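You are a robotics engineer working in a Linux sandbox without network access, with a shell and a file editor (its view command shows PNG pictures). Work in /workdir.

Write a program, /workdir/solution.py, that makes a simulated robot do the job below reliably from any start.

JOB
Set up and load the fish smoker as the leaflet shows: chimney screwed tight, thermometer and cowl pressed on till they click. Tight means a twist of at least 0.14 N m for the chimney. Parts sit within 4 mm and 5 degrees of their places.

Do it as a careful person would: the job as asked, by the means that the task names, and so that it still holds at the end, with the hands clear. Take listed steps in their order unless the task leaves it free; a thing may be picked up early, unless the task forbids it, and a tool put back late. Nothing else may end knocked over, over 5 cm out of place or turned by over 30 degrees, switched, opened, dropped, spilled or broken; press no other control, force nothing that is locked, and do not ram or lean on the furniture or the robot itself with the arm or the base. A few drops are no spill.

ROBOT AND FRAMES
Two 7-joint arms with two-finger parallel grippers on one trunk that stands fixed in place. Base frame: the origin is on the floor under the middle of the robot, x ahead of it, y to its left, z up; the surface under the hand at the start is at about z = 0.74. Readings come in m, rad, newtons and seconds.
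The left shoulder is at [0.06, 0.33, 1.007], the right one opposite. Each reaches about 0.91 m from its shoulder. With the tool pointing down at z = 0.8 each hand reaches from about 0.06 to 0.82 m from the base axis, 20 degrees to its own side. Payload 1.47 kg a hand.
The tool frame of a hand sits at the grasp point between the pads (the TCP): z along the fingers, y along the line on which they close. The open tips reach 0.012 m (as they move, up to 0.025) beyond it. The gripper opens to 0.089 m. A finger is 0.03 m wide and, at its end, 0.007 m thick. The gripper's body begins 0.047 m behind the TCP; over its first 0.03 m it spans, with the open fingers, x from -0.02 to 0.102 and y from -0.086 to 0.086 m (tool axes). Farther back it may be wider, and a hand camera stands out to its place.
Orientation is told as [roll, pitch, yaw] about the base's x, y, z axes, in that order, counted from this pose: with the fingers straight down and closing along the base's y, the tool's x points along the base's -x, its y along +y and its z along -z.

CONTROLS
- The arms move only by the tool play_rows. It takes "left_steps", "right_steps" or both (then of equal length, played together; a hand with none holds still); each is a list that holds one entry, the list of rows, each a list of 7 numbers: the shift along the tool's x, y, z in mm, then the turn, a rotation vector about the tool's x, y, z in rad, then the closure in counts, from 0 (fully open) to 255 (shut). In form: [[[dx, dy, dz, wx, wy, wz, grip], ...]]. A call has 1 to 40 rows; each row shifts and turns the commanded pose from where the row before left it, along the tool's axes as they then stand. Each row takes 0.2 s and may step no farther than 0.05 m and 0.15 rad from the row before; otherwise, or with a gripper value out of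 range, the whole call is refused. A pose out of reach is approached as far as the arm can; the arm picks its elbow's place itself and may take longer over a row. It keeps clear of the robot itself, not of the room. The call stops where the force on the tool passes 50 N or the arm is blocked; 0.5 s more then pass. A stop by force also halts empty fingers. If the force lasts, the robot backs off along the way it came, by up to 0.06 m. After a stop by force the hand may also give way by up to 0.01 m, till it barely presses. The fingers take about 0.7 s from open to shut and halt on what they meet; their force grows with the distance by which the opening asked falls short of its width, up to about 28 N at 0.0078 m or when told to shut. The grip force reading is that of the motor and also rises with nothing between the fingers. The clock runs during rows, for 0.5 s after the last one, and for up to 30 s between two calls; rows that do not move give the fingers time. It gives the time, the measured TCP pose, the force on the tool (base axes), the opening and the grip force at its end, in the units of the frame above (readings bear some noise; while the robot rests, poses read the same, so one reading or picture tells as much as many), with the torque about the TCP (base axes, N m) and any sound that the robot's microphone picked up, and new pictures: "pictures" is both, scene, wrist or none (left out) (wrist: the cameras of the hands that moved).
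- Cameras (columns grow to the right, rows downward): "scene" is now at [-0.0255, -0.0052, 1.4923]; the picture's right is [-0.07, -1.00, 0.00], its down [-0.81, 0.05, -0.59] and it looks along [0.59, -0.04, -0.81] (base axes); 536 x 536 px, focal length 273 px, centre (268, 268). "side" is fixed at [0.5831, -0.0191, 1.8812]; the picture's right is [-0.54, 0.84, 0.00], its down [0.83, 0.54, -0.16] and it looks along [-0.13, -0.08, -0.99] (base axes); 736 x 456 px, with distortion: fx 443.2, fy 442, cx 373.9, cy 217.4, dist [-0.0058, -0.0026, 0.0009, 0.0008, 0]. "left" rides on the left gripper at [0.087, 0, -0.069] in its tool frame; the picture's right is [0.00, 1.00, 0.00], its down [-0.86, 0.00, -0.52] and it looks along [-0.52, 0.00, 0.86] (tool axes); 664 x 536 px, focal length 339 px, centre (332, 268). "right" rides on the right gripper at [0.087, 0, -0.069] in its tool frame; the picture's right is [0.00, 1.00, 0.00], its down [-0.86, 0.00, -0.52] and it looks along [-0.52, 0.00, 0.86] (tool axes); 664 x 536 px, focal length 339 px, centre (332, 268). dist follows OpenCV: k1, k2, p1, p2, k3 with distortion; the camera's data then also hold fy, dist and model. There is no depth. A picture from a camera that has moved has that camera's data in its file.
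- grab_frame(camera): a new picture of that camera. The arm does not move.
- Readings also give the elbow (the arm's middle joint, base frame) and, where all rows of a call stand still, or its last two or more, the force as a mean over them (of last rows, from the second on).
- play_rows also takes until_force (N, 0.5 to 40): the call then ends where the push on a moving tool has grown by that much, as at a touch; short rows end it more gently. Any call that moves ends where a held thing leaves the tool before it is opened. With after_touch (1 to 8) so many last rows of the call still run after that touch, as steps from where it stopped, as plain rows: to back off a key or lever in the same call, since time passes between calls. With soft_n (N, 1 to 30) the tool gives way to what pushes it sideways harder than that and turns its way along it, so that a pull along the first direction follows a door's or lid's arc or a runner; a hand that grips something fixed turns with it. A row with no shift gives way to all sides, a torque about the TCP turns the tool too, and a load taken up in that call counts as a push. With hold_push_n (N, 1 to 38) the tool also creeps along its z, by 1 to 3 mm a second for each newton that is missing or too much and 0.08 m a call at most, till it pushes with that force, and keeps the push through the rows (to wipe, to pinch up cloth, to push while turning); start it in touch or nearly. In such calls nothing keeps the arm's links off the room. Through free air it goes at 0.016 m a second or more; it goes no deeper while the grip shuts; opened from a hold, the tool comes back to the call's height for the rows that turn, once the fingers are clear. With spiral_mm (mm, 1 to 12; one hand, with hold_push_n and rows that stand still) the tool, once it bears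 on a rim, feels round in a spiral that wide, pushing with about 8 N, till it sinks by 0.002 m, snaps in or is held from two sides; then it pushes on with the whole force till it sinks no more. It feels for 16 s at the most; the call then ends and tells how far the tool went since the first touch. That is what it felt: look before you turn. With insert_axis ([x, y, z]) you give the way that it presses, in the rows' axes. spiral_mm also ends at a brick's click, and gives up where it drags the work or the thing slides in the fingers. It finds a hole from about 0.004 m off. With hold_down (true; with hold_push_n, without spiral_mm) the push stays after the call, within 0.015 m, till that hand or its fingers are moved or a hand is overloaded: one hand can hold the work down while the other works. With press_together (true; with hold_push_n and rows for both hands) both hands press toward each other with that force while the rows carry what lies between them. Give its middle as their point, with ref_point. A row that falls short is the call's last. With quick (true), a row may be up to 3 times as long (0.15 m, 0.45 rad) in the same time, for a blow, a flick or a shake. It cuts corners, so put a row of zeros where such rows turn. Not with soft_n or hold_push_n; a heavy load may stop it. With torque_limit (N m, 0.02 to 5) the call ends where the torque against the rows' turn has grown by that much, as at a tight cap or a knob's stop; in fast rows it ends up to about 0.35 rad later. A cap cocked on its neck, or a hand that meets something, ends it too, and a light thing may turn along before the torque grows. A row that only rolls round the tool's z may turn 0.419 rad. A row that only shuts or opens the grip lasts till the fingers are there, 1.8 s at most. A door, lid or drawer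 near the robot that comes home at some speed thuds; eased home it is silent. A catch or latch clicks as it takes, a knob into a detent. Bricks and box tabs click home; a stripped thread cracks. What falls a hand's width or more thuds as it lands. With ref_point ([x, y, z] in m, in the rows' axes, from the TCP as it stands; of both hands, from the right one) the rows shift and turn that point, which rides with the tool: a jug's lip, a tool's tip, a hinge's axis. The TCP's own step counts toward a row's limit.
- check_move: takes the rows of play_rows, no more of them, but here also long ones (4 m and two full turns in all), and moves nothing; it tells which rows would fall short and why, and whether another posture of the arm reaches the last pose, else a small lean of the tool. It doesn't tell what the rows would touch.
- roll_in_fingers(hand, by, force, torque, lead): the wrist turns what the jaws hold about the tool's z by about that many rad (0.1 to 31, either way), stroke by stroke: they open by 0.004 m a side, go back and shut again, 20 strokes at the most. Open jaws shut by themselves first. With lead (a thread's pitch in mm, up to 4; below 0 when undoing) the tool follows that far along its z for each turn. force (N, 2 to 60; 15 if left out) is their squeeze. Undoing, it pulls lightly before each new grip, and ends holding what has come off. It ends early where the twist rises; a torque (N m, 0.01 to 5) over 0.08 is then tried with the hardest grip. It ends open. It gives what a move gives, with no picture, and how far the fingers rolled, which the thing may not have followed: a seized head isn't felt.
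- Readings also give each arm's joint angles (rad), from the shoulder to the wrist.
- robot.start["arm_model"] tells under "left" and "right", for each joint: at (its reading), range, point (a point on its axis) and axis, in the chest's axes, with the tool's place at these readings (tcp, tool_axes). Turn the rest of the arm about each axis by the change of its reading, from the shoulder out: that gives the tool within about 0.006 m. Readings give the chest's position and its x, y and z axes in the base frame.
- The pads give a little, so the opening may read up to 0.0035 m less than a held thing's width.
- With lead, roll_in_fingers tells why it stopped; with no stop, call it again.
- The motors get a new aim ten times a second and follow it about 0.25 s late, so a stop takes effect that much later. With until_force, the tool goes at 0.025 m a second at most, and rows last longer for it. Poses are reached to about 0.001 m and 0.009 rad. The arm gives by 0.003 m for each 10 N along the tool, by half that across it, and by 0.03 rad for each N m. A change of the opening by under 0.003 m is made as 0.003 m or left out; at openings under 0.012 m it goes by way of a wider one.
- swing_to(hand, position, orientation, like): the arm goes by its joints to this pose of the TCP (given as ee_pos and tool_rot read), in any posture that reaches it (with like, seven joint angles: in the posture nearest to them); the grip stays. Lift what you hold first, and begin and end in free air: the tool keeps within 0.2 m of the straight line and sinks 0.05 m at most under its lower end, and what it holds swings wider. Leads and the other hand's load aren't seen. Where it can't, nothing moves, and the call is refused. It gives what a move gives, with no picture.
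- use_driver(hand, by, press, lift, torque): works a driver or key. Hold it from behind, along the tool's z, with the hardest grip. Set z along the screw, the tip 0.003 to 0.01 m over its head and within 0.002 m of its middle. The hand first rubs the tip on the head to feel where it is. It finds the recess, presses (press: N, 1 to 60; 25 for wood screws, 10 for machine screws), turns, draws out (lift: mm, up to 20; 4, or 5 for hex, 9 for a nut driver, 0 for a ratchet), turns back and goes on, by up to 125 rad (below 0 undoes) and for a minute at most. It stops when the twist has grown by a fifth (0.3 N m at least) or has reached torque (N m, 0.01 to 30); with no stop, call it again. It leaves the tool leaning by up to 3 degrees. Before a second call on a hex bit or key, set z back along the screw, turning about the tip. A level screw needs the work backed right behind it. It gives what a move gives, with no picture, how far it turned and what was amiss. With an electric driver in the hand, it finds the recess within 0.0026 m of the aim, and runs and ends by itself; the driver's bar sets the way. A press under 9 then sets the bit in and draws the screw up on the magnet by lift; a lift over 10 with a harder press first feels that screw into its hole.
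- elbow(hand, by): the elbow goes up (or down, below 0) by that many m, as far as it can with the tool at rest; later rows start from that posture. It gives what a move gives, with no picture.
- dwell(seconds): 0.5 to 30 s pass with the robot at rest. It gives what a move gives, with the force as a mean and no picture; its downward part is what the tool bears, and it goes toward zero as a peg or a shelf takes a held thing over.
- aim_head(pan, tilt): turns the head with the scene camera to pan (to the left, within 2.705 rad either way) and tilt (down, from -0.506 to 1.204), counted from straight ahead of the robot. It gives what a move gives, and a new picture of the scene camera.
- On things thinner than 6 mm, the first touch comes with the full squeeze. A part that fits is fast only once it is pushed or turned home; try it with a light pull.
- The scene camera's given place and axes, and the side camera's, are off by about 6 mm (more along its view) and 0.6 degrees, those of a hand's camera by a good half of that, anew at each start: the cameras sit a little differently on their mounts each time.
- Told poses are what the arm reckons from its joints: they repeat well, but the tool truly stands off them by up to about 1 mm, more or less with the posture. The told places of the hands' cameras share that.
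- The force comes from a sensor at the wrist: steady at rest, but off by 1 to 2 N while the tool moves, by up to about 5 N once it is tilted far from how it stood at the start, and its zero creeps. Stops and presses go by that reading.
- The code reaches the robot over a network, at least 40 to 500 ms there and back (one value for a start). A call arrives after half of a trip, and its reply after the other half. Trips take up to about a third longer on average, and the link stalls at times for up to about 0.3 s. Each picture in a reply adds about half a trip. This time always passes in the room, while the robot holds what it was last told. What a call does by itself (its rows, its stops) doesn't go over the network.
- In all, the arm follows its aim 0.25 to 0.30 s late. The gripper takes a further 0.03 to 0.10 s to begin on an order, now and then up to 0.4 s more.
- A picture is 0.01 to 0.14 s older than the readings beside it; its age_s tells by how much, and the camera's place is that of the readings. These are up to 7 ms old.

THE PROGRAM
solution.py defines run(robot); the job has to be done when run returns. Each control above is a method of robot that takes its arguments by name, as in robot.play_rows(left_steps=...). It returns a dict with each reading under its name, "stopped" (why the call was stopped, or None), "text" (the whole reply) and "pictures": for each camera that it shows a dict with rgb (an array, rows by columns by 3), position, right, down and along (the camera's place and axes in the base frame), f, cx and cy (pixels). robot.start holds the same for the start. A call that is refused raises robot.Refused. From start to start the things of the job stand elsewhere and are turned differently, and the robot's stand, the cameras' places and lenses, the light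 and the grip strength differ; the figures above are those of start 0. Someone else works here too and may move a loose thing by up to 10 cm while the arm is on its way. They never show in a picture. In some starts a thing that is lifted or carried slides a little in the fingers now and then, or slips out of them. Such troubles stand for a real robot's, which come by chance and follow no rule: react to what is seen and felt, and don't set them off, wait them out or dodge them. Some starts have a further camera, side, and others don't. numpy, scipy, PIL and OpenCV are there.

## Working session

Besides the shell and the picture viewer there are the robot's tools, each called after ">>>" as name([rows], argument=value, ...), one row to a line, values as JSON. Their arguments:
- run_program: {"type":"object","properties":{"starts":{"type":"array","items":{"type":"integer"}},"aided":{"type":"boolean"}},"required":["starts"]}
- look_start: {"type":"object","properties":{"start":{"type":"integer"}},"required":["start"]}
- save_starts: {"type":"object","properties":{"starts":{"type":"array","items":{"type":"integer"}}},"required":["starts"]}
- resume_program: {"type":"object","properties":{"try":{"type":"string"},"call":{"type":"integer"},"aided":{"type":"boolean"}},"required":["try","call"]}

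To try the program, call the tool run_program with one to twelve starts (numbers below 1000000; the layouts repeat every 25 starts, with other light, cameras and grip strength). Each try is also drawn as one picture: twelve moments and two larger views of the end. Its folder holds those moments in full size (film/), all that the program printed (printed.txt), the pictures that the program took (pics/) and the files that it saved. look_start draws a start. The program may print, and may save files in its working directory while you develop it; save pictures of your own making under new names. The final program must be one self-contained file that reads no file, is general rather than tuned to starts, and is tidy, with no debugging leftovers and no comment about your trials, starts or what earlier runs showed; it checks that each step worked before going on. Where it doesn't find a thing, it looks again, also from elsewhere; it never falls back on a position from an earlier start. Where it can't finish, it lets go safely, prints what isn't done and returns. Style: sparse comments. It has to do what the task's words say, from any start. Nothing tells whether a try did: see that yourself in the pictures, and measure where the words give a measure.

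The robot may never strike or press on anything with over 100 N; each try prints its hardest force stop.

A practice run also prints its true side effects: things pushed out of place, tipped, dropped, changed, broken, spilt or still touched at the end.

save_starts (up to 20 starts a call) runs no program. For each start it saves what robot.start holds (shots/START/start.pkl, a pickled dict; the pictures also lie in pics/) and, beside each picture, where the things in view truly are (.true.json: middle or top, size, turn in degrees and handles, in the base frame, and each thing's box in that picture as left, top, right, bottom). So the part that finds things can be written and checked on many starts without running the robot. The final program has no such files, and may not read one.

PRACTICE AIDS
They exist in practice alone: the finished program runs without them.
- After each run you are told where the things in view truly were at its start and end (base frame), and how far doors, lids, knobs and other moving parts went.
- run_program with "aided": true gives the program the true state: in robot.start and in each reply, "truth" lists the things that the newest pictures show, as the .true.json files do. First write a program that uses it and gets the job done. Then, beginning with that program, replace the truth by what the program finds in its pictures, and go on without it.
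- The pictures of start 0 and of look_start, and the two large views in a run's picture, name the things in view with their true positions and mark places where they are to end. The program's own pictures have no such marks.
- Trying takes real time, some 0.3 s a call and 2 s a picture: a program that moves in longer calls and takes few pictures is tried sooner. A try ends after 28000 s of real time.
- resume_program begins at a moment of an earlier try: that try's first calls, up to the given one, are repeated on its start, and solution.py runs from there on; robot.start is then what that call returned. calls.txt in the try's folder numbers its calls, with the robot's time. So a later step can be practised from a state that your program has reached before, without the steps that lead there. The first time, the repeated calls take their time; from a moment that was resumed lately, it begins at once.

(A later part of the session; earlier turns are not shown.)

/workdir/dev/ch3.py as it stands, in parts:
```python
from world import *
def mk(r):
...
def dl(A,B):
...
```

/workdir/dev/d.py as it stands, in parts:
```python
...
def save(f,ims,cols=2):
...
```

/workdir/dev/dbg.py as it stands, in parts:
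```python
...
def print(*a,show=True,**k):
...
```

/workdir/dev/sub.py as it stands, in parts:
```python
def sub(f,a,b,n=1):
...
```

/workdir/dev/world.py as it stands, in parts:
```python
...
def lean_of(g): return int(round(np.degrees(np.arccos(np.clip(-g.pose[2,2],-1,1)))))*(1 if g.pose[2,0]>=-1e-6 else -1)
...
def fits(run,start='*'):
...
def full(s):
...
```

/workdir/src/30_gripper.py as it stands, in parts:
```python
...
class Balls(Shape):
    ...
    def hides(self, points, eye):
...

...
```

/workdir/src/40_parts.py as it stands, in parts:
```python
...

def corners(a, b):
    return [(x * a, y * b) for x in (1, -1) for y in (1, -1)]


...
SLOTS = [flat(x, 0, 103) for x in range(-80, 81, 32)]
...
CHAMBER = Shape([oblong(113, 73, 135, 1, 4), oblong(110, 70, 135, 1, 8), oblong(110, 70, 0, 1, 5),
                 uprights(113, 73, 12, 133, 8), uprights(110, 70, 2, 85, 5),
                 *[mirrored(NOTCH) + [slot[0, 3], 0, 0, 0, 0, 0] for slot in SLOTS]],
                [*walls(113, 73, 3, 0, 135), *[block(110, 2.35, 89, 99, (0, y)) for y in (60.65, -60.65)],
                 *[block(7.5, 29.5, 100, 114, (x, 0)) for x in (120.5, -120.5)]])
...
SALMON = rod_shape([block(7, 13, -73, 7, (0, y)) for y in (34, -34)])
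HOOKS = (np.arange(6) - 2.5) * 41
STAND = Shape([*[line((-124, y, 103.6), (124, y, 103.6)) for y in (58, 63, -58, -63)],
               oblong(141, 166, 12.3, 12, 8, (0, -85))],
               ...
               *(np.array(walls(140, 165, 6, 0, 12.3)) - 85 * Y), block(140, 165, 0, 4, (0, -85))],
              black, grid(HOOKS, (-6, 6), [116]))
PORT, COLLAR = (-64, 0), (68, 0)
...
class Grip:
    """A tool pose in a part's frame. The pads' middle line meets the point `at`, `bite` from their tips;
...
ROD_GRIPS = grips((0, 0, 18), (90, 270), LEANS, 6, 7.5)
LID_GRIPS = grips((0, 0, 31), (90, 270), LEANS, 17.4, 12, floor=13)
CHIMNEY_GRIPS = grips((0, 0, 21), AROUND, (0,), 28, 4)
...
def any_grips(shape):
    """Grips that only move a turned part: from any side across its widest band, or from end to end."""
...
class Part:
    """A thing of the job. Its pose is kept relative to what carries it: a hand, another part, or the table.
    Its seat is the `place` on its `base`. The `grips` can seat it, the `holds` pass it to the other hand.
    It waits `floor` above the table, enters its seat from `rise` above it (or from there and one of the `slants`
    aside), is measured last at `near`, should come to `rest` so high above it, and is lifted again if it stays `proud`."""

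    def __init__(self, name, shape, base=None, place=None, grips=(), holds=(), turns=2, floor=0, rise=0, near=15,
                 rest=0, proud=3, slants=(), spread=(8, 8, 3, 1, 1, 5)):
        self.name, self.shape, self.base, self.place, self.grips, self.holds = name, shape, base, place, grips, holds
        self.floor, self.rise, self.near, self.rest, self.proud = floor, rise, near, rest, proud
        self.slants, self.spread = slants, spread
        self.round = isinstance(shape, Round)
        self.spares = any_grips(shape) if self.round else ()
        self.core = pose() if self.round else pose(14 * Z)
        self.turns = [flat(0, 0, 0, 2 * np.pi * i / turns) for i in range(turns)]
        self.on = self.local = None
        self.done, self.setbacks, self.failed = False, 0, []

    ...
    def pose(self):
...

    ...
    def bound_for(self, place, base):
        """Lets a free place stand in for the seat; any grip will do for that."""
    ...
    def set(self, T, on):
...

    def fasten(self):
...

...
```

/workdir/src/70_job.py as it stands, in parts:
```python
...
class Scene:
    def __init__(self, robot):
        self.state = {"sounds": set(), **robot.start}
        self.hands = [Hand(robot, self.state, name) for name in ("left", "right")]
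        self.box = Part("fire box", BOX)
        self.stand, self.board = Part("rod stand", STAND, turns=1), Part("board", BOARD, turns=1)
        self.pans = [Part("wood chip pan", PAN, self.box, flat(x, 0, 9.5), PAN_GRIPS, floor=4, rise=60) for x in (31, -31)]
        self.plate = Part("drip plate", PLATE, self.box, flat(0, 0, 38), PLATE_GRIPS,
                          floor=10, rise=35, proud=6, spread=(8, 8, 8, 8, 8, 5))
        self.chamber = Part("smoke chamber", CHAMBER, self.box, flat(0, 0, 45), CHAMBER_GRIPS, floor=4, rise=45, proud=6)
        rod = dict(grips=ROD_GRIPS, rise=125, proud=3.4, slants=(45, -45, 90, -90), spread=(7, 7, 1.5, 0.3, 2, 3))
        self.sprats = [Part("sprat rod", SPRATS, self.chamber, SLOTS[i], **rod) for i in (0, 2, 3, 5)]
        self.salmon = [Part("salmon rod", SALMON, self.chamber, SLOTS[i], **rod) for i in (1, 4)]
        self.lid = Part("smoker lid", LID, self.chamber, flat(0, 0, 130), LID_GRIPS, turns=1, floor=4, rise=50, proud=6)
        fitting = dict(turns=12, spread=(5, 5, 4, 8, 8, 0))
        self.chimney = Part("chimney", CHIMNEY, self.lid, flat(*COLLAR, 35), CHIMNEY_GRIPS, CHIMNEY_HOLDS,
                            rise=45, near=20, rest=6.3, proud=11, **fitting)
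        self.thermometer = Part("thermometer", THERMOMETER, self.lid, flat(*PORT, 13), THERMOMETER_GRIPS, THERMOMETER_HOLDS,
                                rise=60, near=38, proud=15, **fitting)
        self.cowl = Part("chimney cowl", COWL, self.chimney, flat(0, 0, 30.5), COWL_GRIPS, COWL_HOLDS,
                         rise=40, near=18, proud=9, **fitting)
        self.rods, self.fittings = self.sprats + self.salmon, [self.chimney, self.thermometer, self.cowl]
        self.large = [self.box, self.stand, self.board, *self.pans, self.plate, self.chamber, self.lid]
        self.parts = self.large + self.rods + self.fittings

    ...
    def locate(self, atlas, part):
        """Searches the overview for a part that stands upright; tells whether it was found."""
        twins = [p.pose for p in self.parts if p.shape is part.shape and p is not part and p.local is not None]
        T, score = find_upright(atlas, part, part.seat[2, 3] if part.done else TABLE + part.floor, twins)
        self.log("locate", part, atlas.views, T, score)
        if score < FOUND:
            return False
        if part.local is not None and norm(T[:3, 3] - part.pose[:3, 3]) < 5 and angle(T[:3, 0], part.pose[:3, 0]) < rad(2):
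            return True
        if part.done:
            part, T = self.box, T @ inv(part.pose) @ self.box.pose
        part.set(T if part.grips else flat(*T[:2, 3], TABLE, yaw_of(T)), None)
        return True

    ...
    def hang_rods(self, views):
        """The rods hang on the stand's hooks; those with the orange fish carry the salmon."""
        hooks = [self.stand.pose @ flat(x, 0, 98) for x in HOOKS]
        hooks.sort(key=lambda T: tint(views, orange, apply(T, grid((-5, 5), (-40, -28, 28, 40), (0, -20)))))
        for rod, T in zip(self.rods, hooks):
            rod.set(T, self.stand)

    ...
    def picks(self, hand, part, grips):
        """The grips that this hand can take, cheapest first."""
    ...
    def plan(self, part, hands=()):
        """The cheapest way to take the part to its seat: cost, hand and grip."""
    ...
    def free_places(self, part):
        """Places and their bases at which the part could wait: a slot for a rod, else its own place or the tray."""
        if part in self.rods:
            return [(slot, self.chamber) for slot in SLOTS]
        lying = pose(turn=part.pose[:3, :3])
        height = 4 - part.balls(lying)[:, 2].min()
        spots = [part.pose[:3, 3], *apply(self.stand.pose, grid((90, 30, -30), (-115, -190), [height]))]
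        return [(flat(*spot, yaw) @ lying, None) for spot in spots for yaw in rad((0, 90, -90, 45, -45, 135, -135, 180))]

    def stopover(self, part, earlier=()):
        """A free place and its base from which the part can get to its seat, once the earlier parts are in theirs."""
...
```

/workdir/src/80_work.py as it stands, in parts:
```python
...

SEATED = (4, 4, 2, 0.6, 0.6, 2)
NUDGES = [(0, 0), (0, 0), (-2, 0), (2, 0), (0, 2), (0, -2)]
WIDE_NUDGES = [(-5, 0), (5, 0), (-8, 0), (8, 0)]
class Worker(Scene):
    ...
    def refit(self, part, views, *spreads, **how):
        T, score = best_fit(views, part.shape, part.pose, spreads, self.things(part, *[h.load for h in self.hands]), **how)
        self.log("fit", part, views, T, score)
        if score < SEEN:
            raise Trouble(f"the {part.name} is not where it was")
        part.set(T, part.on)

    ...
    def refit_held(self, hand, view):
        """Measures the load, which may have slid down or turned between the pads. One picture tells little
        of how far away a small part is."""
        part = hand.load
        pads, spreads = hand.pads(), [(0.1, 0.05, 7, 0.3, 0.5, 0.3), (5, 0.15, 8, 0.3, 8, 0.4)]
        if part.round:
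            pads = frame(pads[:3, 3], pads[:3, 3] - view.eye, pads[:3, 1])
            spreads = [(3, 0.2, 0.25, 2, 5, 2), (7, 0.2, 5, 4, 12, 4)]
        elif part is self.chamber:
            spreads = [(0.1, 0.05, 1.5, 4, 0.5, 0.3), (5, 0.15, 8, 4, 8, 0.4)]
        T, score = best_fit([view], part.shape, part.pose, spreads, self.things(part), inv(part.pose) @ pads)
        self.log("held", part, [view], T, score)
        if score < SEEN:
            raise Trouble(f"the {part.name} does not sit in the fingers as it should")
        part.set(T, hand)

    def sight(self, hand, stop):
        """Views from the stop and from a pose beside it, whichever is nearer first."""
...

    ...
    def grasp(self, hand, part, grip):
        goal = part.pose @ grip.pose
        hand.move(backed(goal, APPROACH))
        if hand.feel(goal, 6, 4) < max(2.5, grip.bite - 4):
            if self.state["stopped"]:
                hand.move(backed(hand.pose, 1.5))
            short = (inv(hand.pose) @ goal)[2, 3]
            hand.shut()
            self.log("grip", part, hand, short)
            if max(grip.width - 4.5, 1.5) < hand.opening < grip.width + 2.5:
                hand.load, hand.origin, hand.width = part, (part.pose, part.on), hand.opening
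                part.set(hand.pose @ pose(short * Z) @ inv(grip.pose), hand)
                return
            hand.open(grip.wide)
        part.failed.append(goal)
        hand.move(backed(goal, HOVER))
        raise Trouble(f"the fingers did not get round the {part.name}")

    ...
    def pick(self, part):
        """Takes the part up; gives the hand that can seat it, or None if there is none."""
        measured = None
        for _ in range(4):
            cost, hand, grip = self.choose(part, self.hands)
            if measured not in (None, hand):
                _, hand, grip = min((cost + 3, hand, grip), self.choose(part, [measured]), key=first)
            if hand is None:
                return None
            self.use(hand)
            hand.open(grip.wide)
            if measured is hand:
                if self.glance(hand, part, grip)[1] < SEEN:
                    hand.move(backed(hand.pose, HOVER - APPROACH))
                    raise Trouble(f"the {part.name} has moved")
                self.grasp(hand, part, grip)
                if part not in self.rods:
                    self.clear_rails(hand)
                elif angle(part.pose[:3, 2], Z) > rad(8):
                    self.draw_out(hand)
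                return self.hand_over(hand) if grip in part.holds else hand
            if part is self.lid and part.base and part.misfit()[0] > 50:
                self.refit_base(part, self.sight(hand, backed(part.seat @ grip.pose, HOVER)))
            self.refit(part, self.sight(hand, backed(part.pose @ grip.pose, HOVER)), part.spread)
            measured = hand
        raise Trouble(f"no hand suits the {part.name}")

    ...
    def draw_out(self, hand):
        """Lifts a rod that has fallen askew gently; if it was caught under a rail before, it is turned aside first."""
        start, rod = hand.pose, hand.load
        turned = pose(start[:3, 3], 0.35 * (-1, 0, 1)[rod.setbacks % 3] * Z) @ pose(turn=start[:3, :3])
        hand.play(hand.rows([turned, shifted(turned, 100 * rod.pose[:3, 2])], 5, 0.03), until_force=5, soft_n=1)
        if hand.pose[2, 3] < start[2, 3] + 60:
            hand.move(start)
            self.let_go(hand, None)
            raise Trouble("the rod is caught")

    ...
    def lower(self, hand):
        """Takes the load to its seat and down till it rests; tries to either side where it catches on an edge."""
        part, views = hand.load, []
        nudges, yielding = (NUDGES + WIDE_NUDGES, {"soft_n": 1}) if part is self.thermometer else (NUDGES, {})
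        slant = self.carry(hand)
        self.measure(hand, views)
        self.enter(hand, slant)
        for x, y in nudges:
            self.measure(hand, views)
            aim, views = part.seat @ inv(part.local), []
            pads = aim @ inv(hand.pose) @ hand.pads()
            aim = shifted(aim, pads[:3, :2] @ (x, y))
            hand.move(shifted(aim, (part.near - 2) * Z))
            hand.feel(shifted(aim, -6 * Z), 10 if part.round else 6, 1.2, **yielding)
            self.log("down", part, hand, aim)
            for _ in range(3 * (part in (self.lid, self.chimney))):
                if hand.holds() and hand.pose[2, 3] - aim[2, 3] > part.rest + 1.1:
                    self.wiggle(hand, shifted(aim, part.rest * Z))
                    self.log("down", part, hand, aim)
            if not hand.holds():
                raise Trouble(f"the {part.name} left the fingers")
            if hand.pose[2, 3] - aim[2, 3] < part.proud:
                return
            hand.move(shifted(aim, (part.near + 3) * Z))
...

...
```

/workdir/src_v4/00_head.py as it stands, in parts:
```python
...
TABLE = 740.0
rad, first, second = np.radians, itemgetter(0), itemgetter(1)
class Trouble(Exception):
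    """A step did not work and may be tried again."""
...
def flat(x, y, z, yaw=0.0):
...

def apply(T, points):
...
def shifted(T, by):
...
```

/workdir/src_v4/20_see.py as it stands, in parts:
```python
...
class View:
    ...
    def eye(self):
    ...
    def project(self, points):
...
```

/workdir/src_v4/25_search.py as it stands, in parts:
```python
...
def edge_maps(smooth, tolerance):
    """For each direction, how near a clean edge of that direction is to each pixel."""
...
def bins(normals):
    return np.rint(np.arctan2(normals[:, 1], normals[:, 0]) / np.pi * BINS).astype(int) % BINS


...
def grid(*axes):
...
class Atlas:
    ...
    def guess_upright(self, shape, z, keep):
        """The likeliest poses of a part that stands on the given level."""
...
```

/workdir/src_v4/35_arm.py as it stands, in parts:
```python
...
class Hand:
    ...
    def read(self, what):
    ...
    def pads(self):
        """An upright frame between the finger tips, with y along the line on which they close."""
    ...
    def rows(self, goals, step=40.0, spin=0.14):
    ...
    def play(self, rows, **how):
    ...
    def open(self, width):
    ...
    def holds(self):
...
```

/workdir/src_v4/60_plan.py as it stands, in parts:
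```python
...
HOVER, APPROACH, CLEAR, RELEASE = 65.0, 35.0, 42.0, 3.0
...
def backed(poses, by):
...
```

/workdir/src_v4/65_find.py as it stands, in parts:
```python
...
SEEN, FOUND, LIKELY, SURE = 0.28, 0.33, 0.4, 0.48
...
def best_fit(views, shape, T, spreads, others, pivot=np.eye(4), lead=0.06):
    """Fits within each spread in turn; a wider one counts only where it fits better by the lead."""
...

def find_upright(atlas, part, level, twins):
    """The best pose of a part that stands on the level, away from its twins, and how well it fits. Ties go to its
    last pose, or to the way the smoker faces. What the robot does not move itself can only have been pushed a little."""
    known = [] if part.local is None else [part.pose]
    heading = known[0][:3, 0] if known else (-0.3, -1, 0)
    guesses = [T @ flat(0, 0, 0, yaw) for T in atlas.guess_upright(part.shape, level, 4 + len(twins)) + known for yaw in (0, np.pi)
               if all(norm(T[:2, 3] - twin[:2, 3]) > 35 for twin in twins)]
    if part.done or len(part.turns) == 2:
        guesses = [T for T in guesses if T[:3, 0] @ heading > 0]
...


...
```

```bash
cd /workdir; cp -r src src_v5; python - <<'E'
exec(open('/workdir/dev/sub.py').read())
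s=open('src/25_search.py').read()
s+='''

def guess_askew(views, shape, start):
    """The likeliest poses of a part that fell from the start and may have come to rest on the edge of something."""
    rng, fall = np.random.default_rng(0), (start[2, 3] - TABLE) / 2
    middle, spread = start[:3, 3] - fall * Z, np.array([90, 90, fall + 10, 35, 35, 25])
    edges = shape.edges[~shape.hides(shape.edges[:, :3], 500 * Z)]
    edges = edges[::1 + len(edges) // 70]
    steps = rng.uniform(-1, 1, (30000, 6)) * spread
    for tolerance, keep, scatter in ((13, 500, 0.12), (9, 200, 0.07), (5, 100, 0.04), (3, 3, 0)):
        turns = Rotation.from_rotvec(rad(steps[:, 3:])).as_matrix() @ start[:3, :3]
        points = edges[:, :3] @ turns.transpose(0, 2, 1) + middle + steps[:, None, :3]
        ahead, scores = points + edges[:, 3:] @ turns.transpose(0, 2, 1), 0
        for view in views:
            pixels = view.project(points)
            x, y = np.moveaxis(np.clip(np.rint(pixels).astype(int), 0, np.array(view.free.shape[::-1]) - 1), 2, 0)
            normals = (view.project(ahead) - pixels)[..., ::-1] * [-1, 1]
            scores = scores + (edge_maps(view.smooth, tolerance) * view.free)[bins(normals), y, x].sum(1)
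        best = np.argsort(-scores)[:keep]
        found = [pose(middle + steps[i, :3], turns[i]) for i in best]
        steps = np.repeat(steps[best], 20, 0) + rng.normal(0, scatter, (20 * keep, 6)) * spread
    return found
'''
open('src/25_search.py','w').write(s)
sub('src/25_search.py','np.arctan2(normals[:, 1], normals[:, 0])','np.arctan2(normals[..., 1], normals[..., 0])')
sub('src/65_find.py','''def find_upright(atlas, part, level, twins):
    """The best pose of a part that stands on the level, away from its twins, and how well it fits. Ties go to its
    last pose, or to the way the smoker faces. What the robot does not move itself can only have been pushed a little."""
    known = [] if part.local is None else [part.pose]
    heading = known[0][:3, 0] if known else (-0.3, -1, 0)
    guesses = [T @ flat(0, 0, 0, yaw) for T in atlas.guess_upright(part.shape, level, 4 + len(twins)) + known for yaw in (0, np.pi)
               if all(norm(T[:2, 3] - twin[:2, 3]) > 35 for twin in twins)]
''','''def find_large(atlas, part, level, twins):
    """The best pose of a part on the level or below where it fell, away from its twins, and how well it fits. Ties go to
    its last pose, or to the way the smoker faces. What the robot does not move itself can only have been pushed a little."""
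    known = [] if part.local is None else [part.pose]
    heading = known[0][:3, 0] if known else (-0.3, -1, 0)
    guesses = atlas.guess_upright(part.shape, level, 4 + len(twins)) + known
    if part.fell is not None:
        guesses += guess_askew(atlas.views, part.shape, part.fell)
    guesses = [T @ flat(0, 0, 0, yaw) for T in guesses for yaw in (0, np.pi)
               if all(norm(T[:2, 3] - twin[:2, 3]) > 35 for twin in twins)]
''')
sub('src/70_job.py','find_upright(','find_large(')
sub('src/70_job.py','Searches the overview for a part that stands upright;','Searches the overview for a large part;')
sub('src/40_parts.py','self.on = self.local = None','self.on = self.local = self.fell = None')
sub('src/80_work.py','''        if not hand.holds():
            part.set(*min(''','''        if not hand.holds():
            part.fell = part.pose
            part.set(*min(''')
sub('src/80_work.py','''hand.load, hand.origin, hand.width = part, (part.pose, part.on), hand.opening
''','''hand.load, hand.origin, hand.width, part.fell = part, (part.pose, part.on), hand.opening, None
''')
sub('src/80_work.py','''            self.refit(part, self.sight(hand, backed(part.pose @ grip.pose, HOVER)), part.spread)
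''','''            spreads = [part.spread] if part.fell is None else [part.spread, ASKEW]
            self.refit(part, self.sight(hand, backed(part.pose @ grip.pose, HOVER)), *spreads)
''')
sub('src/80_work.py','SEATED = (4, 4, 2, 0.6, 0.6, 2)\n','')
sub('src/40_parts.py','def corners(a, b):','STANDING, SEATED, ASKEW = (8, 8, 3, 1, 1, 5), (4, 4, 2, 0.6, 0.6, 2), (8, 8, 8, 8, 8, 5)\n\n\ndef corners(a, b):')
sub('src/40_parts.py','spread=(8, 8, 3, 1, 1, 5)','spread=STANDING')
sub('src/70_job.py','''PLATE_GRIPS,
                          floor=10, rise=35, proud=6, spread=(8, 8, 8, 8, 8, 5))''','PLATE_GRIPS, floor=10, rise=35, proud=6, spread=ASKEW)')
sub('src/80_work.py','''            spreads = [(0.1, 0.05, 1.5, 4, 0.5, 0.3), (5, 0.15, 8, 4, 8, 0.4)]
''','''            spreads = [(1, 0.6, 2, 2, 1, 0.5), (5, 0.3, 8, 4, 10, 0.5)]
''')
sub('src/80_work.py','''        if score < SEEN:
            raise Trouble(f"the {part.name} does not sit''','''        pried_open = part is self.chamber and hand.opening > hand.width + 1
        if score < SEEN or pried_open:
            raise Trouble(f"the {part.name} does not sit''')
E
cd dev; cat > ch4.py <<'E'
from ch3 import *
prev=None
for tag,k,r in R:
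    V,T0,T,score,oth=mk(r);eye=apply(inv(T0),V[0].eye);sg=np.sign(eye[1]);piv=pose((0,sg*71.5,123))
    if k==0: N=T0
    else: N=V[0].T@inv(pv)@N; T0=V[0].T@inv(pv)@U
    pv=V[0].T
    U,s=best_fit(V,CHAMBER,T0,[(1, 0.6, 2, 2, 1, 0.5), (5, 0.3, 8, 4, 10, 0.5)],oth,piv)
    print('\n'+tag[-3:] if k==0 else ' |',f'{dl(N@piv,U@piv)*[1,sg,1,sg,1,1]} {s:.2f} bottom {dl(N,U)[:3]*[1,sg,1]}',end='')
E
python ch4.py
```

```text
100 [ 0.8 -0.1  0.2  1.3  0.3 -0. ] 0.51 bottom [ 0.1  2.7 -1.4] | [ 0.1  0.  -0.5  1.2  0.1  0.1] 0.43 bottom [-0.   2.7 -2. ]
103 [-0.1 -0.1 -1.4  0.8  0.2 -0.1] 0.59 bottom [-0.5  1.6 -2.3] | [-0.1 -0.1 -0.9  1.   0.1 -0.1] 0.53 bottom [-0.1  2.  -2.1]
106 [-1.5 -0.2 -0.4  1.4  0.5 -0.2] 0.52 bottom [-2.4  2.9 -2.1] | [-1.5 -0.3 -1.5  1.3 -0.  -0.2] 0.49 bottom [-1.2  2.6 -3.1]
110 [-0.1 -0.1 -1.   0.6 -0.2 -0.3] 0.45 bottom [-0.1  1.2 -1.7] | [-0.2 -0.1  0.3  1.   0.  -0.4] 0.39 bottom [-0.8  2.1 -1. ]
111 [-0.8 -0.2  0.3  1.3 -0.1  0. ] 0.58 bottom [-0.6  2.6 -1.3] | [-0.8 -0.2 -0.2  1.3 -0.2  0. ] 0.50 bottom [-0.6  2.6 -1.8]
114 [-0.7 -0.1  0.2  1.3 -0.1  0. ] 0.60 bottom [-0.5  2.7 -1.4] | [-0.8 -0.1 -0.5  1.3 -0.2  0.1] 0.52 bottom [-0.5  2.7 -2. ]
115 [ 0.3 -0.2 -1.4  1.  -0.1  0. ] 0.60 bottom [ 0.6  2.1 -2.6] | [ 0.3 -0.2 -0.8  1.2 -0.3  0. ] 0.53 bottom [ 0.9  2.4 -2.3]
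116 [ 0.4 -0.  -1.4  0.8  0.1 -0.1] 0.58 bottom [ 0.3  1.8 -2.4] | [ 0.7  0.  -0.9  1.   0.  -0.1] 0.50 bottom [ 0.7  2.2 -2.1]
117 [-0.2 -0.  -1.3  0.9  0.4 -0.1] 0.56 bottom [-1.   1.8 -2.4] | [-0.2 -0.  -1.   1.   0.3 -0.1] 0.51 bottom [-0.7  2.1 -2.3]
118 [-0.  -0.2 -1.3  0.9 -0.1 -0.1] 0.60 bottom [ 0.4  1.7 -2.4] | [-0.1 -0.2 -1.1  1.  -0.2 -0.1] 0.52 bottom [ 0.5  2.  -2.3]
119 [-0.  -0.2  0.1  1.4  0.3 -0.2] 0.52 bottom [-0.4  2.9 -1.7] | [ 0.  -0.2 -0.3  1.5  0.3 -0.2] 0.50 bottom [-0.4  2.9 -2. ]
120 [-0.7 -0.2  0.   1.2  0.2 -0.1] 0.59 bottom [-0.9  2.4 -1.4] | [-0.6 -0.1 -1.   1.1  0.2 -0.1] 0.49 bottom [-0.9  2.3 -2.3]
122 [ 0.7 -0.   0.4  1.1 -0.1 -0.1] 0.53 bottom [ 1.1  2.4 -1. ] | [ 0.5 -0.2 -0.2  1.2 -0.2 -0.1] 0.46 bottom [ 1.   2.5 -1.7]
123 [ 0.2 -0.3 -0.6  1.4  0.2 -0.4] 0.43 bottom [ 0.3  2.8 -2.4] | [ 0.3 -0.3 -0.3  1.6  0.2 -0.4] 0.45 bottom [ 0.2  3.2 -2.3]
101 [-0.9  0.1 -1.4  0.8  0.  -0.3] 0.53 bottom [-1.3  1.7 -2.3] | [-1.8  0.2 -0.4  1.1  0.1 -0.2] 0.47 bottom [-2.2  2.6 -1.7]
101 [-0.7 -0.3 -0.6  1.2 -0.3 -0.2] 0.45 bottom [ 0.2  2.4 -2.1] | [-1.3 -0.1  0.8  1.7  0.  -0.3] 0.45 bottom [-1.   3.5 -1.2]
108 [ 0.2 -0.3 -1.2  1.1  0.1  0.2] 0.59 bottom [-0.2  2.1 -2.5] | [ 0.2 -0.3 -0.8  1.2 -0.   0.2] 0.47 bottom [ 0.1  2.4 -2.3]
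109 [ 0.1 -0.3 -1.3  1.1  0.   0.1] 0.61 bottom [-0.1  2.2 -2.7] | [ 0.5 -0.3 -0.9  1.3 -0.   0.1] 0.55 bottom [ 0.3  2.6 -2.5]
112 [ 1.7 -0.  -0.5  0.9 -0.5  0.1] 0.58 bottom [ 3.   2.  -1.7] | [ 2.4 -0.2  0.   1.2 -0.3  0. ] 0.48 bottom [ 3.1  2.4 -1.4]
143 [ 0.1 -0.   2.1  1.4  0.1 -0.4] 0.54 bottom [0.3 3.1 0.3] | [ 0.1 -0.   1.6  1.4  0.1 -0.4] 0.51 bottom [ 0.3  3.1 -0.2]
148 [ 0.1 -0.3 -0.1  1.2  0.2 -0.1] 0.43 bottom [-0.3  2.4 -1.6] | [-0.1 -0.2  0.2  1.3  0.1 -0.1] 0.42 bottom [-0.3  2.6 -1.4]
149 [-0.2 -0.2 -0.3  1.4  0.1  0.1] 0.61 bottom [-0.6  2.8 -1.9] | [-0.2 -0.1 -2.8  1.7  0.   0.1] 0.61 bottom [-0.4  3.4 -4.8]
125 [ 0.  -0.1 -0.8  1.  -0.3 -0.1] 0.56 bottom [ 0.6  1.9 -2. ] | [ 0.  -0.1 -0.2  1.1 -0.2 -0.1] 0.46 bottom [ 0.3  2.3 -1.6]
126 [ 1.4 -0.2 -0.2  1.4  0.  -0.1] 0.49 bottom [ 1.4  2.8 -1.8] | [ 1.4 -0.2 -0.1  1.5  0.1 -0. ] 0.49 bottom [ 1.4  3.  -1.9]
127 [-0.4 -0.2 -1.9  0.7  0.  -0.2] 0.51 bottom [-0.1  1.4 -2.8] | [ 0.6 -0.1 -1.1  1.  -0.1 -0.1] 0.51 bottom [ 0.8  2.  -2.3]
128 [-0.2 -0.1  0.2  1.4 -0.3  0.1] 0.59 bottom [ 0.2  3.  -1.5] | [-0.2 -0.1 -0.1  1.5 -0.3  0.1] 0.54 bottom [ 0.3  3.1 -1.9]
129 [-0.6 -0.1 -0.4  1.1 -0.   0. ] 0.55 bottom [-0.5  2.2 -1.7] | [-0.4 -0.1 -0.5  1.1  0.   0. ] 0.47 bottom [-0.5  2.3 -1.8]
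130 [ 0.5 -0.1  0.6  1.1  0.1 -0.2] 0.54 bottom [ 0.7  2.2 -0.7] | [ 0.4  0.  -0.3  0.9 -0.  -0.2] 0.42 bottom [ 0.7  2.  -1.5]
131 [ 0.3 -0.3 -0.9  1.2 -0.4  0.1] 0.54 bottom [ 1.2  2.4 -2.4] | [ 0.  -0.2 -0.3  1.4 -0.3  0.1] 0.47 bottom [ 0.8  2.9 -2. ]
132 [-0.4 -0.2  0.1  1.4 -0.2  0. ] 0.63 bottom [-0.1  2.8 -1.5] | [-0.4 -0.1  0.2  1.4 -0.2  0. ] 0.58 bottom [-0.1  2.9 -1.5]
133 [-0.9 -0.2 -0.   1.3  0.   0.1] 0.63 bottom [-1.   2.5 -1.6] | [-0.9 -0.2 -0.2  1.3 -0.   0.1] 0.56 bottom [-1.   2.6 -1.8]
134 [ 0.5 -0.1 -1.   0.7  0.3 -0.3] 0.60 bottom [ 0.3  1.4 -1.8] | [ 0.6 -0.1 -0.6  0.8  0.2 -0.3] 0.55 bottom [ 0.6  1.8 -1.6]
135 [ 0.  -0.   0.7  1.4  0.4  0. ] 0.51 bottom [-0.8  3.  -1. ] | [ 0.8 -0.2 -0.5  1.3  0.5  0.1] 0.41 bottom [-0.4  2.7 -2.1]
136 [ 0.2 -0.2  0.3  1.3  0.2  0. ] 0.55 bottom [-0.3  2.6 -1.3] | [ 0.  -0.2 -0.4  1.3  0.2  0. ] 0.49 bottom [-0.3  2.6 -2. ]
137 [-0.3 -0.2 -0.2  1.2 -0.2 -0.1] 0.50 bottom [ 0.2  2.5 -1.7] | [-0.3 -0.2  0.2  1.4 -0.1 -0.1] 0.47 bottom [-0.1  2.8 -1.5]
139 [ 0.2 -0.2 -0.1  1.3 -0.3  0.1] 0.59 bottom [ 0.7  2.7 -1.7] | [ 0.1 -0.2 -0.8  1.3 -0.4  0.2] 0.51 bottom [ 0.7  2.6 -2.4]
140 [ 0.  -0.1 -0.9  1.   0.5  0.1] 0.63 bottom [-1.2  2.1 -2.2] | [-0.2 -0.1 -0.4  1.2  0.4  0. ] 0.60 bottom [-1.   2.4 -1.8]
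141 [ 0.  -0.1 -0.1  1.2 -0.1 -0.1] 0.58 bottom [ 0.2  2.6 -1.6] | [-0.3 -0.1 -0.8  1.2 -0.1 -0.1] 0.52 bottom [ 0.1  2.6 -2.3]
142 [-0.3 -0.1  0.2  1.2  0.1 -0.1] 0.63 bottom [-0.5  2.4 -1.2] | [ 0.  -0.  -0.7  1.1  0.2 -0. ] 0.53 bottom [-0.5  2.3 -2. ]
144 [ 0.1 -0.2 -0.2  1.6  0.1 -0.2] 0.53 bottom [ 0.1  3.2 -2.1] | [-0.1 -0.1  0.3  1.7  0.2 -0.2] 0.51 bottom [-0.2  3.6 -1.8]
154 [-1.  -0.1 -1.   1.  -0.3 -0.1] 0.57 bottom [-0.2  2.  -2.2] | [-1.3 -0.1 -0.4  1.2 -0.2 -0.1] 0.49 bottom [-0.7  2.5 -1.9]
154 [ 0.2 -0.1 -1.2  1.1 -0.3 -0.1] 0.56 bottom [ 0.9  2.3 -2.6] | [-0.6 -0.  -0.8  0.9 -0.3 -0.1] 0.43 bottom [ 0.2  2.  -1.9]
174 [-0.4 -1.4 -1.5 -0.8  0.4 -0.1] 0.32 bottom [-1.3 -3.  -0.5]
```

```bash
cd /workdir; ls runs | tr '\n' ' ' | tail -c 1500; for d in runs/030_* ; do echo $d; grep -A2 "DROP\|RESULT" $d/log.txt | grep "DROP\|RESULT" | cut -c1-150 > /tmp/a; awk '/DROP|RESULT/{print substr($0,1,140); f=1} /FOUND/&&f==1{print substr($0,1,140); f=2} /truth/&&f==2{print substr($0,1,140); f=0}' $d/log.txt; done; grep "study" runs/036_start143/log.txt | tail -5; grep "study" runs/029_start113/log.txt | tail -5
```

```text
10 014_start10 014_start23 015_start1 016_start0 016_start10 016_start11 016_start12 016_start2 016_start3 016_start4 016_start5 016_start6 016_start7 016_start8 016_start9 017_start13 017_start14 017_start15 017_start16 017_start17 017_start18 017_start19 017_start20 017_start21 017_start22 017_start23 017_start24 018_start10 019_start10 020_start10 021_start10 022_start10 023_start29 023_start32 023_start37 023_start50 024_start51 024_start52 024_start53 024_start55 024_start56 024_start57 024_start58 024_start59 024_start63 024_start66 024_start68 024_start74 025_start74 026_start0 026_start14 026_start3 026_start9 027_start52 027_start63 027_start68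 028_start76 028_start82 028_start83 028_start84 028_start87 028_start88 028_start99 029_start102 029_start104 029_start105 029_start107 029_start113 029_start121 029_start124 030_start200 030_start203 030_start206 030_start210 031_start113 032_start210 033_start210 034_start100 034_start103 034_start106 034_start110 034_start111 034_start114 034_start115 035_start116 035_start117 035_start118 035_start119 035_start120 035_start122 035_start123 036_start101 036_start108 036_start109 036_start112 036_start143 036_start148 036_start149 037_start125 037_start126 037_start127 037_start128 037_start129 037_start130 037_start131 038_start126 039_start132 039_start133 039_start134 039_start135 039_start136 039_start137 039_start138 040_start138 041_start139 041_start140 041_start141 041_start142 041_start144 041_start154 041_start174 runs/030_start200
DROP sprat rod row 8 from [607.  179.  869.8] hand now [ 571.1  -10.7 1054.9] {'thud'}
FOUND sprat rod (array([573.2,  21.4, 920.8]), [-0.13, -0.98, -0.13])
RESULT FAIL sprat rod no grip takes the sprat rod to its place
DROP sprat rod row 6 from [607.6 261.8 871.5] hand now [ 587.3  126.6 1054.5] {'thud'}
FOUND sprat rod (array([606.2, 165.5, 810.8]), [0.56, -0.7, 0.45])
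   truth sprat rod [0.591, 0.185, 0.799] yaw -118.0 tilt 64
RESULT FAIL sprat rod no grip takes the sprat rod to its place
DROP sprat rod row 2 from [608.6 218.6 874. ] hand now [ 609.2  220.8 1053.6] set()
FOUND sprat rod (array([613.2, 222.4, 839.9]), [-0.03, -0.05, 1.0])
   truth sprat rod [0.614, 0.223, 0.813] yaw -88.0 tilt 4
RESULT ok sprat rod 1
FOUND sprat rod (array([610.8, 304.1, 838.1]), [0.0, -0.01, 1.0])
   truth sprat rod [0.61, 0.304, 0.81] yaw -89.0 tilt 0
RESULT FAIL sprat rod no grip takes the sprat rod to its place
DROP salmon rod row 7 from [608.6 139.2 870.8] hand now [ 563.3  -43.3 1047.8] {'thud'}
FOUND salmon rod (array([610.2, 183. , 756.1]), [0.52, -0.82, -0.25])
RESULT FAIL salmon rod no grip takes the salmon rod to its place
DROP salmon rod row 5 from [608.5  99.3 870.4] hand now [ 586.9    9.5 1041.6] {'thud'}
FOUND salmon rod (array([607.3,  82.5, 843.8]), [0.08, -0.03, 1.0])
   truth salmon rod [0.607, 0.08, 0.824] yaw -90.0 tilt 0
RESULT ok salmon rod 2
runs/030_start203
DROP sprat rod row 5 from [681.4 159.8 867.8] hand now [ 660.3   23.8 1040.8] {'thud'}
FOUND sprat rod (array([ 658.7, -152.6,  904.1]), [-0.92, 0.09, -0.37])
RESULT FAIL sprat rod no grip takes the sprat rod to its place
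FOUND sprat rod (array([690.3, 120.3, 836.1]), [-0.0, -0.02, 1.0])
   truth sprat rod [0.69, 0.12, 0.81] yaw -89.0 tilt 0
RESULT FAIL sprat rod no grip takes the sprat rod to its place
FOUND sprat rod (array([689.7, 201.9, 835.7]), [-0.0, -0.0, 1.0])
   truth sprat rod [0.69, 0.202, 0.81] yaw -89.0 tilt 0
RESULT FAIL sprat rod no grip takes the sprat rod to its place
DROP sprat rod row 3 from [685.3  77.6 869.2] hand now [ 680.1   46.4 1040.9] set()
FOUND sprat rod (array([692.3,  78.6, 835.8]), [-0.01, -0.01, 1.0])
   truth sprat rod [0.692, 0.079, 0.81] yaw -90.0 tilt 0
RESULT ok sprat rod 1
FOUND salmon rod (array([692.3,  -3.4, 834.3]), [0.01, -0.03, 1.0])
   truth salmon rod [0.692, -0.003, 0.814] yaw -89.0 tilt 0
RESULT FAIL salmon rod no grip takes the salmon rod to its place
DROP salmon rod row 5 from [686.8  36.1 870.8] hand now [ 668.3  -57.1 1042.1] {'thud'}
FOUND salmon rod (array([688.5,  30.6, 845.6]), [-0.0, -0.01, 1.0])
   truth salmon rod [0.688, 0.031, 0.824] yaw -89.0 tilt 0
RESULT ok salmon rod 1
runs/030_start206
DROP sprat rod row 4 from [579.2 187.7 868.9] hand now [ 577.8  137.1 1041.3] {'thud'}
FOUND sprat rod (array([584.2, 188.2, 842.2]), [0.08, -0.07, 0.99])
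   truth sprat rod [0.582, 0.19, 0.816] yaw -89.0 tilt 6
RESULT ok sprat rod 1
DROP sprat rod row 2 from [583.3 147.1 870.2] hand now [ 582.9  147.7 1054.6] set()
FOUND sprat rod (array([587.1, 147.1, 836.6]), [-0.0, 0.0, 1.0])
   truth sprat rod [0.587, 0.147, 0.81] yaw -88.0 tilt 0
RESULT ok sprat rod 1
DROP sprat rod row 7 from [579.4 228.9 869.8] hand now [ 566.9   88.7 1043.6] {'thud'}
FOUND sprat rod (array([575. , 148.1, 830.6]), [0.22, -0.23, 0.95])
   truth sprat rod [0.57, 0.156, 0.807] yaw -120.0 tilt 18
RESULT ok sprat rod 1
FOUND sprat rod (array([573.8, 270.3, 837. ]), [-0.0, 0.01, 1.0])
   truth sprat rod [0.574, 0.27, 0.81] yaw -88.0 tilt 0
DROP sprat rod row 2 from [573.1 269.8 871.7] hand now [ 573.2  269.  1040.4] set()
FOUND sprat rod (array([571.8, 271.3, 836.8]), [-0.0, -0.01, 1.0])
   truth sprat rod [0.572, 0.271, 0.81] yaw -87.0 tilt 0
RESULT ok sprat rod 2
DROP salmon rod row 8 from [575.  106.7 870.1] hand now [ 545.5   -1.6 1043.3] {'thud'}
FOUND salmon rod (array([ 665.6, -122.2,  863.7]), [1.0, -0.03, -0.09])
   truth salmon rod [0.532, -0.011, 0.785] yaw -90.0 tilt 35
RESULT FAIL salmon rod the salmon rod is nowhere to be seen
DROP salmon rod row 8 from [582.3  67.4 872.5] hand now [ 594.9  -18.2 1043.4] {'thud'}
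FOUND salmon rod (array([563.8,  19.3, 807.4]), [-0.4, -0.31, 0.86])
   truth salmon rod [0.575, 0.027, 0.789] yaw -144.0 tilt 32
RESULT ok salmon rod 1
runs/030_start210
DROP sprat rod row 3 from [599.3 183.5 869.9] hand now [ 592.1  150.6 1054.5] {'thud'}
FOUND sprat rod (array([605.3, 182.3, 839.8]), [-0.07, -0.04, 1.0])
   truth sprat rod [0.607, 0.183, 0.815] yaw -90.0 tilt 5
RESULT ok sprat rod 1
DROP sprat rod row 7 from [599.7 224.3 870.3] hand now [ 560.8   60.2 1056.3] {'thud'}
FOUND sprat rod (array([545. , -15.3, 893.6]), [0.21, 0.96, -0.2])
   truth sprat rod [0.604, 0.306, 0.81] yaw -90.0 tilt 0
RESULT FAIL sprat rod the sprat rod is nowhere to be seen
DROP sprat rod row 7 from [603.3 265.6 871.2] hand now [ 566.4   95.2 1044.4] {'thud'}
FOUND sprat rod (array([595.2, 183.7, 829.4]), [0.32, -0.03, 0.95])
   truth sprat rod [0.587, 0.184, 0.806] yaw -96.0 tilt 17
RESULT FAIL sprat rod no grip takes the sprat rod to its place
FOUND sprat rod (array([536.3, -99.2, 923. ]), [-0.21, -0.9, -0.38])
RESULT FAIL sprat rod no grip takes the sprat rod to its place
FOUND salmon rod (array([690.7,  62.1, 833.8]), [0.01, -0.02, 1.0])
   truth salmon rod [0.69, 0.062, 0.814] yaw -124.0 tilt 0
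RESULT FAIL salmon rod no grip takes the salmon rod to its place
FOUND salmon rod (array([713.6,  95.7, 826.9]), [-0.1, 0.04, 0.99])
   truth salmon rod [0.712, 0.097, 0.814] yaw -124.0 tilt 0
RESULT FAIL salmon rod no grip takes the salmon rod to its place
1473/633 91 study sprat (array([728.6, 186.4, 750.1]), [0.16, 0.97, -0.18]) 0.57
1566/675 92 study sprat (array([728.8, 186.3, 749.9]), [0.16, 0.97, -0.18]) 0.59
1659/717 93 study sprat (array([728.7, 186.1, 749.1]), [0.16, 0.98, -0.08]) 0.59
1753/759 94 study sprat (array([728.5, 186.1, 749.2]), [0.16, 0.98, -0.09]) 0.58
1848/801 95 study sprat (array([728.7, 186.1, 749. ]), [0.16, 0.98, -0.09]) 0.61
2339/1229 103 study sprat (array([701.9, 157.1, 831.9]), [0.08, -0.06, 1.0]) 0.2
2370/1245 104 study sprat (array([ 617.8, -150.9,  896. ]), [-0.02, -0.0, 1.0]) 0.17
2441/1282 105 study sprat (array([691.6, 381.8, 842.8]), [0.06, -0.08, 0.99]) 0.15
2466/1295 106 study sprat (array([699.4, 228.4, 850.6]), [0.07, -0.16, 0.98]) 0.19
2491/1308 107 study sprat (array([689.3, 193. , 841. ]), [-0.05, 0.01, 1.0]) 0.32
```

```bash
cd /workdir; ls runs/036_start143/f09[1-5]* runs/041_start141/*held_sprat* runs/041_start141/*glance_s* | head -20; python - <<'E'
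from PIL import Image
import glob
a=Image.open(glob.glob('runs/036_start143/f093*')[0]);print(a.size)
b=[Image.open(f) for f in (sorted(glob.glob('runs/041_start141/*glance_sprat*'))[0],sorted(glob.glob('runs/041_start141/*glance_salmon*'))[0])]
W=Image.new('RGB',(1328,1072));W.paste(a.crop((0,0,1328,536)),(0,0));W.paste(b[0],(0,536));W.paste(b[1],(664,536));W.save('/tmp/m.jpg',quality=90)
E
```

```text
runs/036_start143/f091_study_sprat.jpg
runs/036_start143/f092_study_sprat.jpg
runs/036_start143/f093_study_sprat.jpg
runs/036_start143/f094_study_sprat.jpg
runs/036_start143/f095_study_sprat.jpg
runs/041_start141/f036_glance_sprat.jpg
runs/041_start141/f037_held_sprat.jpg
runs/041_start141/f039_held_sprat.jpg
runs/041_start141/f044_glance_sprat.jpg
runs/041_start141/f045_held_sprat.jpg
runs/041_start141/f047_held_sprat.jpg
runs/041_start141/f052_glance_sprat.jpg
runs/041_start141/f053_held_sprat.jpg
runs/041_start141/f055_held_sprat.jpg
runs/041_start141/f060_glance_sprat.jpg
runs/041_start141/f061_held_sprat.jpg
runs/041_start141/f063_held_sprat.jpg
runs/041_start141/f068_glance_salmon.jpg
runs/041_start141/f076_glance_salmon.jpg
(1992, 536)
```

View /tmp/m.jpg

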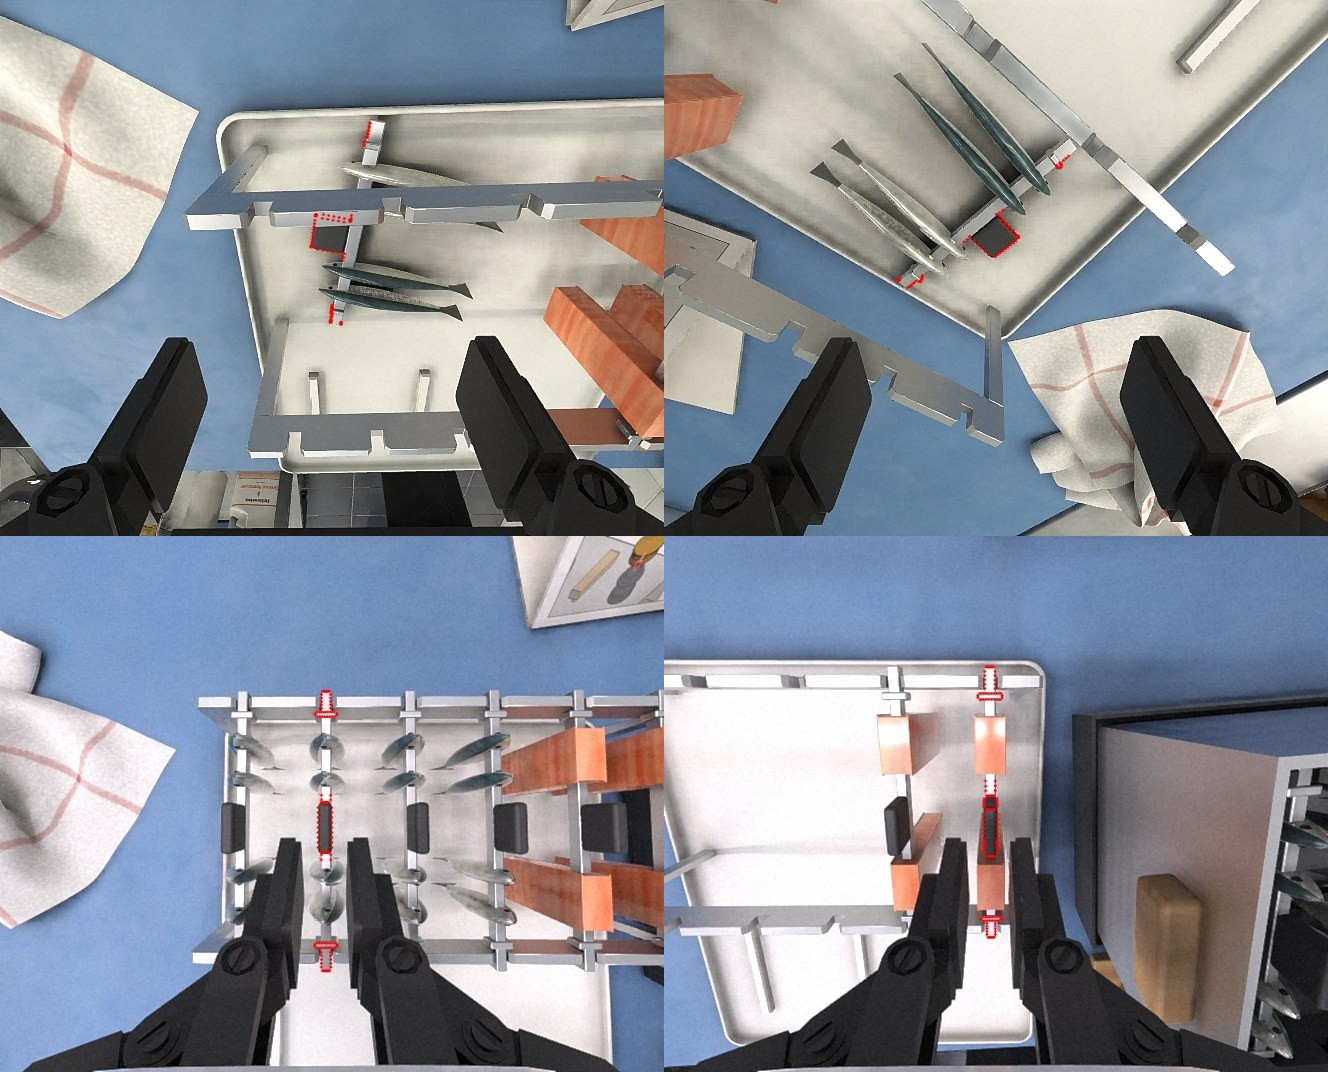

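```bash
cd /workdir; python - <<'E'
exec(open('/workdir/dev/sub.py').read())
sub('src/40_parts.py','''LID_GRIPS =''','''# A rod that lies flat is taken by the edges of its tab, with the corners of the pads.
ROD_SPARES = [Grip((side * x, 0, z), yaw, side * ahead * lean, 20.8, 0, 4, cost=1) for yaw, ahead in ((0, 1), (180, -1))
              for side in (1, -1) for lean, x, z in ((15, -3, 11), (30, -11, 6), (45, -8.6, 6), (60, -5.5, 6.5), (90, 2, 22))]
LID_GRIPS =''')
sub('src/40_parts.py','grips=(), holds=(), turns=2, floor=0, rise=0, near=15,\n                 rest=0,','grips=(), holds=(), spares=(), turns=2, floor=0, rise=0,\n                 near=15, rest=0,')
sub('src/40_parts.py','any_grips(shape) if self.round else ()','any_grips(shape) if self.round else spares')
sub('src/40_parts.py','The `grips` can seat it, the `holds` pass it to the other hand.\n    It waits','The `grips` can seat it, the `holds` pass it to the other hand, the `spares`\n    only move it. It waits')
sub('src/40_parts.py','HOOKS = (np.arange(6) - 2.5) * 41\n','HOOKS = [flat(41 * x, 0, 98) for x in np.arange(6) - 2.5]\n')
sub('src/40_parts.py','grid(HOOKS, (-6, 6), [116]))','grid([hook[0, 3] for hook in HOOKS], (-6, 6), [116]))')
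sub('src/70_job.py','[self.stand.pose @ flat(x, 0, 98) for x in HOOKS]','[self.stand.pose @ hook for hook in HOOKS]')
sub('src/70_job.py','rod = dict(grips=ROD_GRIPS, rise=125, proud=3.4, slants=(45, -45, 90, -90), spread','rod = dict(grips=ROD_GRIPS, spares=ROD_SPARES, rise=125, proud=3.4, slants=(45, -45, 90, -90),\n                   spread')
sub('src/70_job.py','return [(slot, self.chamber) for slot in SLOTS]','return [(slot, self.chamber) for slot in SLOTS] + [(hook, self.stand) for hook in HOOKS]')
sub('src/70_job.py','a slot for a rod, else its own place or the tray.','a slot or hook for a rod, else its own place or the tray.')
sub('src/80_work.py','''        hand.play(hand.rows([turned, shifted(turned, 100 * rod.pose[:3, 2])], 5, 0.03), until_force=5, soft_n=1)
''','''        outward = rod.pose[:3, 2] if rod.pose[2, 2] > 0.7 else Z
        hand.play(hand.rows([turned, shifted(turned, 100 * outward)], 5, 0.03), until_force=5, soft_n=1)
''')
E
cd dev; cat > rf.py <<'E'
from world import *
rng=np.random.default_rng(1)
for s in map(int,sys.argv[1:]):
    J=full(s)
    for p in (*J.pans,J.plate,J.chamber): p.fasten()
    R=J.rods;order=list(rng.permutation(6));k=int(rng.integers(0,6))
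    for r in R: r.set(r.pose,J.stand)
    for i in order[:k]: R[i].fasten()
    rod=R[order[k]]
    lie=lambda yaw:pose(turn=Z*yaw)@pose(turn=Y*np.pi/2)
    out=[]
    for name,base,xy,z in (('rim',J.chamber.pose,(rng.uniform(-90,90),rng.uniform(-20,20)),140),('under',J.stand.pose,(rng.uniform(-90,90),rng.uniform(-20,20)),9.5),('tray',J.stand.pose,(rng.uniform(-90,90),-130),9.5)):
        rod.set(base@pose((*xy,z))@lie(rng.choice([0,np.pi])+rng.normal(0,.3)),None)
        t=time.time();d=J.plan(rod)[0];sp=J.stopover(rod)
        if sp:
            with rod.bound_for(*sp): c,h,g=J.plan(rod)
            out.append(f'{name}: {sp[1].name[-7:]} x={sp[0][0,3]:.0f} cost {c:.1f} {h.name} lean {lean_of(g)} ({time.time()-t:.0f}s)')
        else:
            with rod.bound_for(rod.place,rod.base): n=[len(J.picks(h,rod,rod.grips)) for h in J.hands]
            out.append(f'{name}: none picks {n}')
    print(s,'done',k,' | '.join(out),flush=True)
E
python rf.py 0 2 3 4 5 6 7 8 9 10 12 18
```

```text
0 done 5 rim: d stand x=-62 cost 3.2 right lean -45 (3s) | under: none picks [0, 0] | tray: none picks [0, 0]
2 done 0 rim: chamber x=-80 cost 2.5 right lean -30 (1s) | under: none picks [0, 0] | tray: chamber x=80 cost 5.3 right lean 60 (1s)
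3 done 1 rim: chamber x=-48 cost 2.7 right lean 45 (1s) | under: none picks [0, 0] | tray: chamber x=-16 cost 4.0 left lean -45 (2s)
4 done 5 rim: d stand x=-102 cost 2.5 left lean -45 (1s) | under: none picks [0, 0] | tray: none picks [0, 0]
5 done 2 rim: chamber x=-16 cost 2.9 right lean 45 (2s) | under: none picks [0, 0] | tray: none picks [4, 2]
6 done 1 rim: chamber x=-80 cost 2.8 left lean 45 (1s) | under: none picks [0, 0] | tray: chamber x=16 cost 4.8 left lean -45 (1s)
7 done 2 rim: chamber x=-16 cost 2.8 left lean -45 (1s) | under: none picks [0, 0] | tray: none picks [0, 0]
8 done 1 rim: chamber x=16 cost 2.6 right lean -30 (2s) | under: none picks [0, 0] | tray: none picks [0, 0]
9 done 0 rim: chamber x=-48 cost 2.7 left lean -30 (1s) | under: none picks [0, 0] | tray: chamber x=80 cost 5.3 left lean 60 (2s)
10 done 0 rim: chamber x=-48 cost 2.6 left lean -30 (2s) | under: none picks [0, 0] | tray: none picks [2, 2]
12 done 1 rim: none picks [0, 2] | under: none picks [0, 0] | tray: chamber x=48 cost 12.9 left lean -45 (1s)
18 done 1 rim: d stand x=-20 cost 2.6 left lean 45 (6s) | under: none picks [0, 0] | tray: d stand x=-20 cost 9.8 left lean -60 (1s)
```

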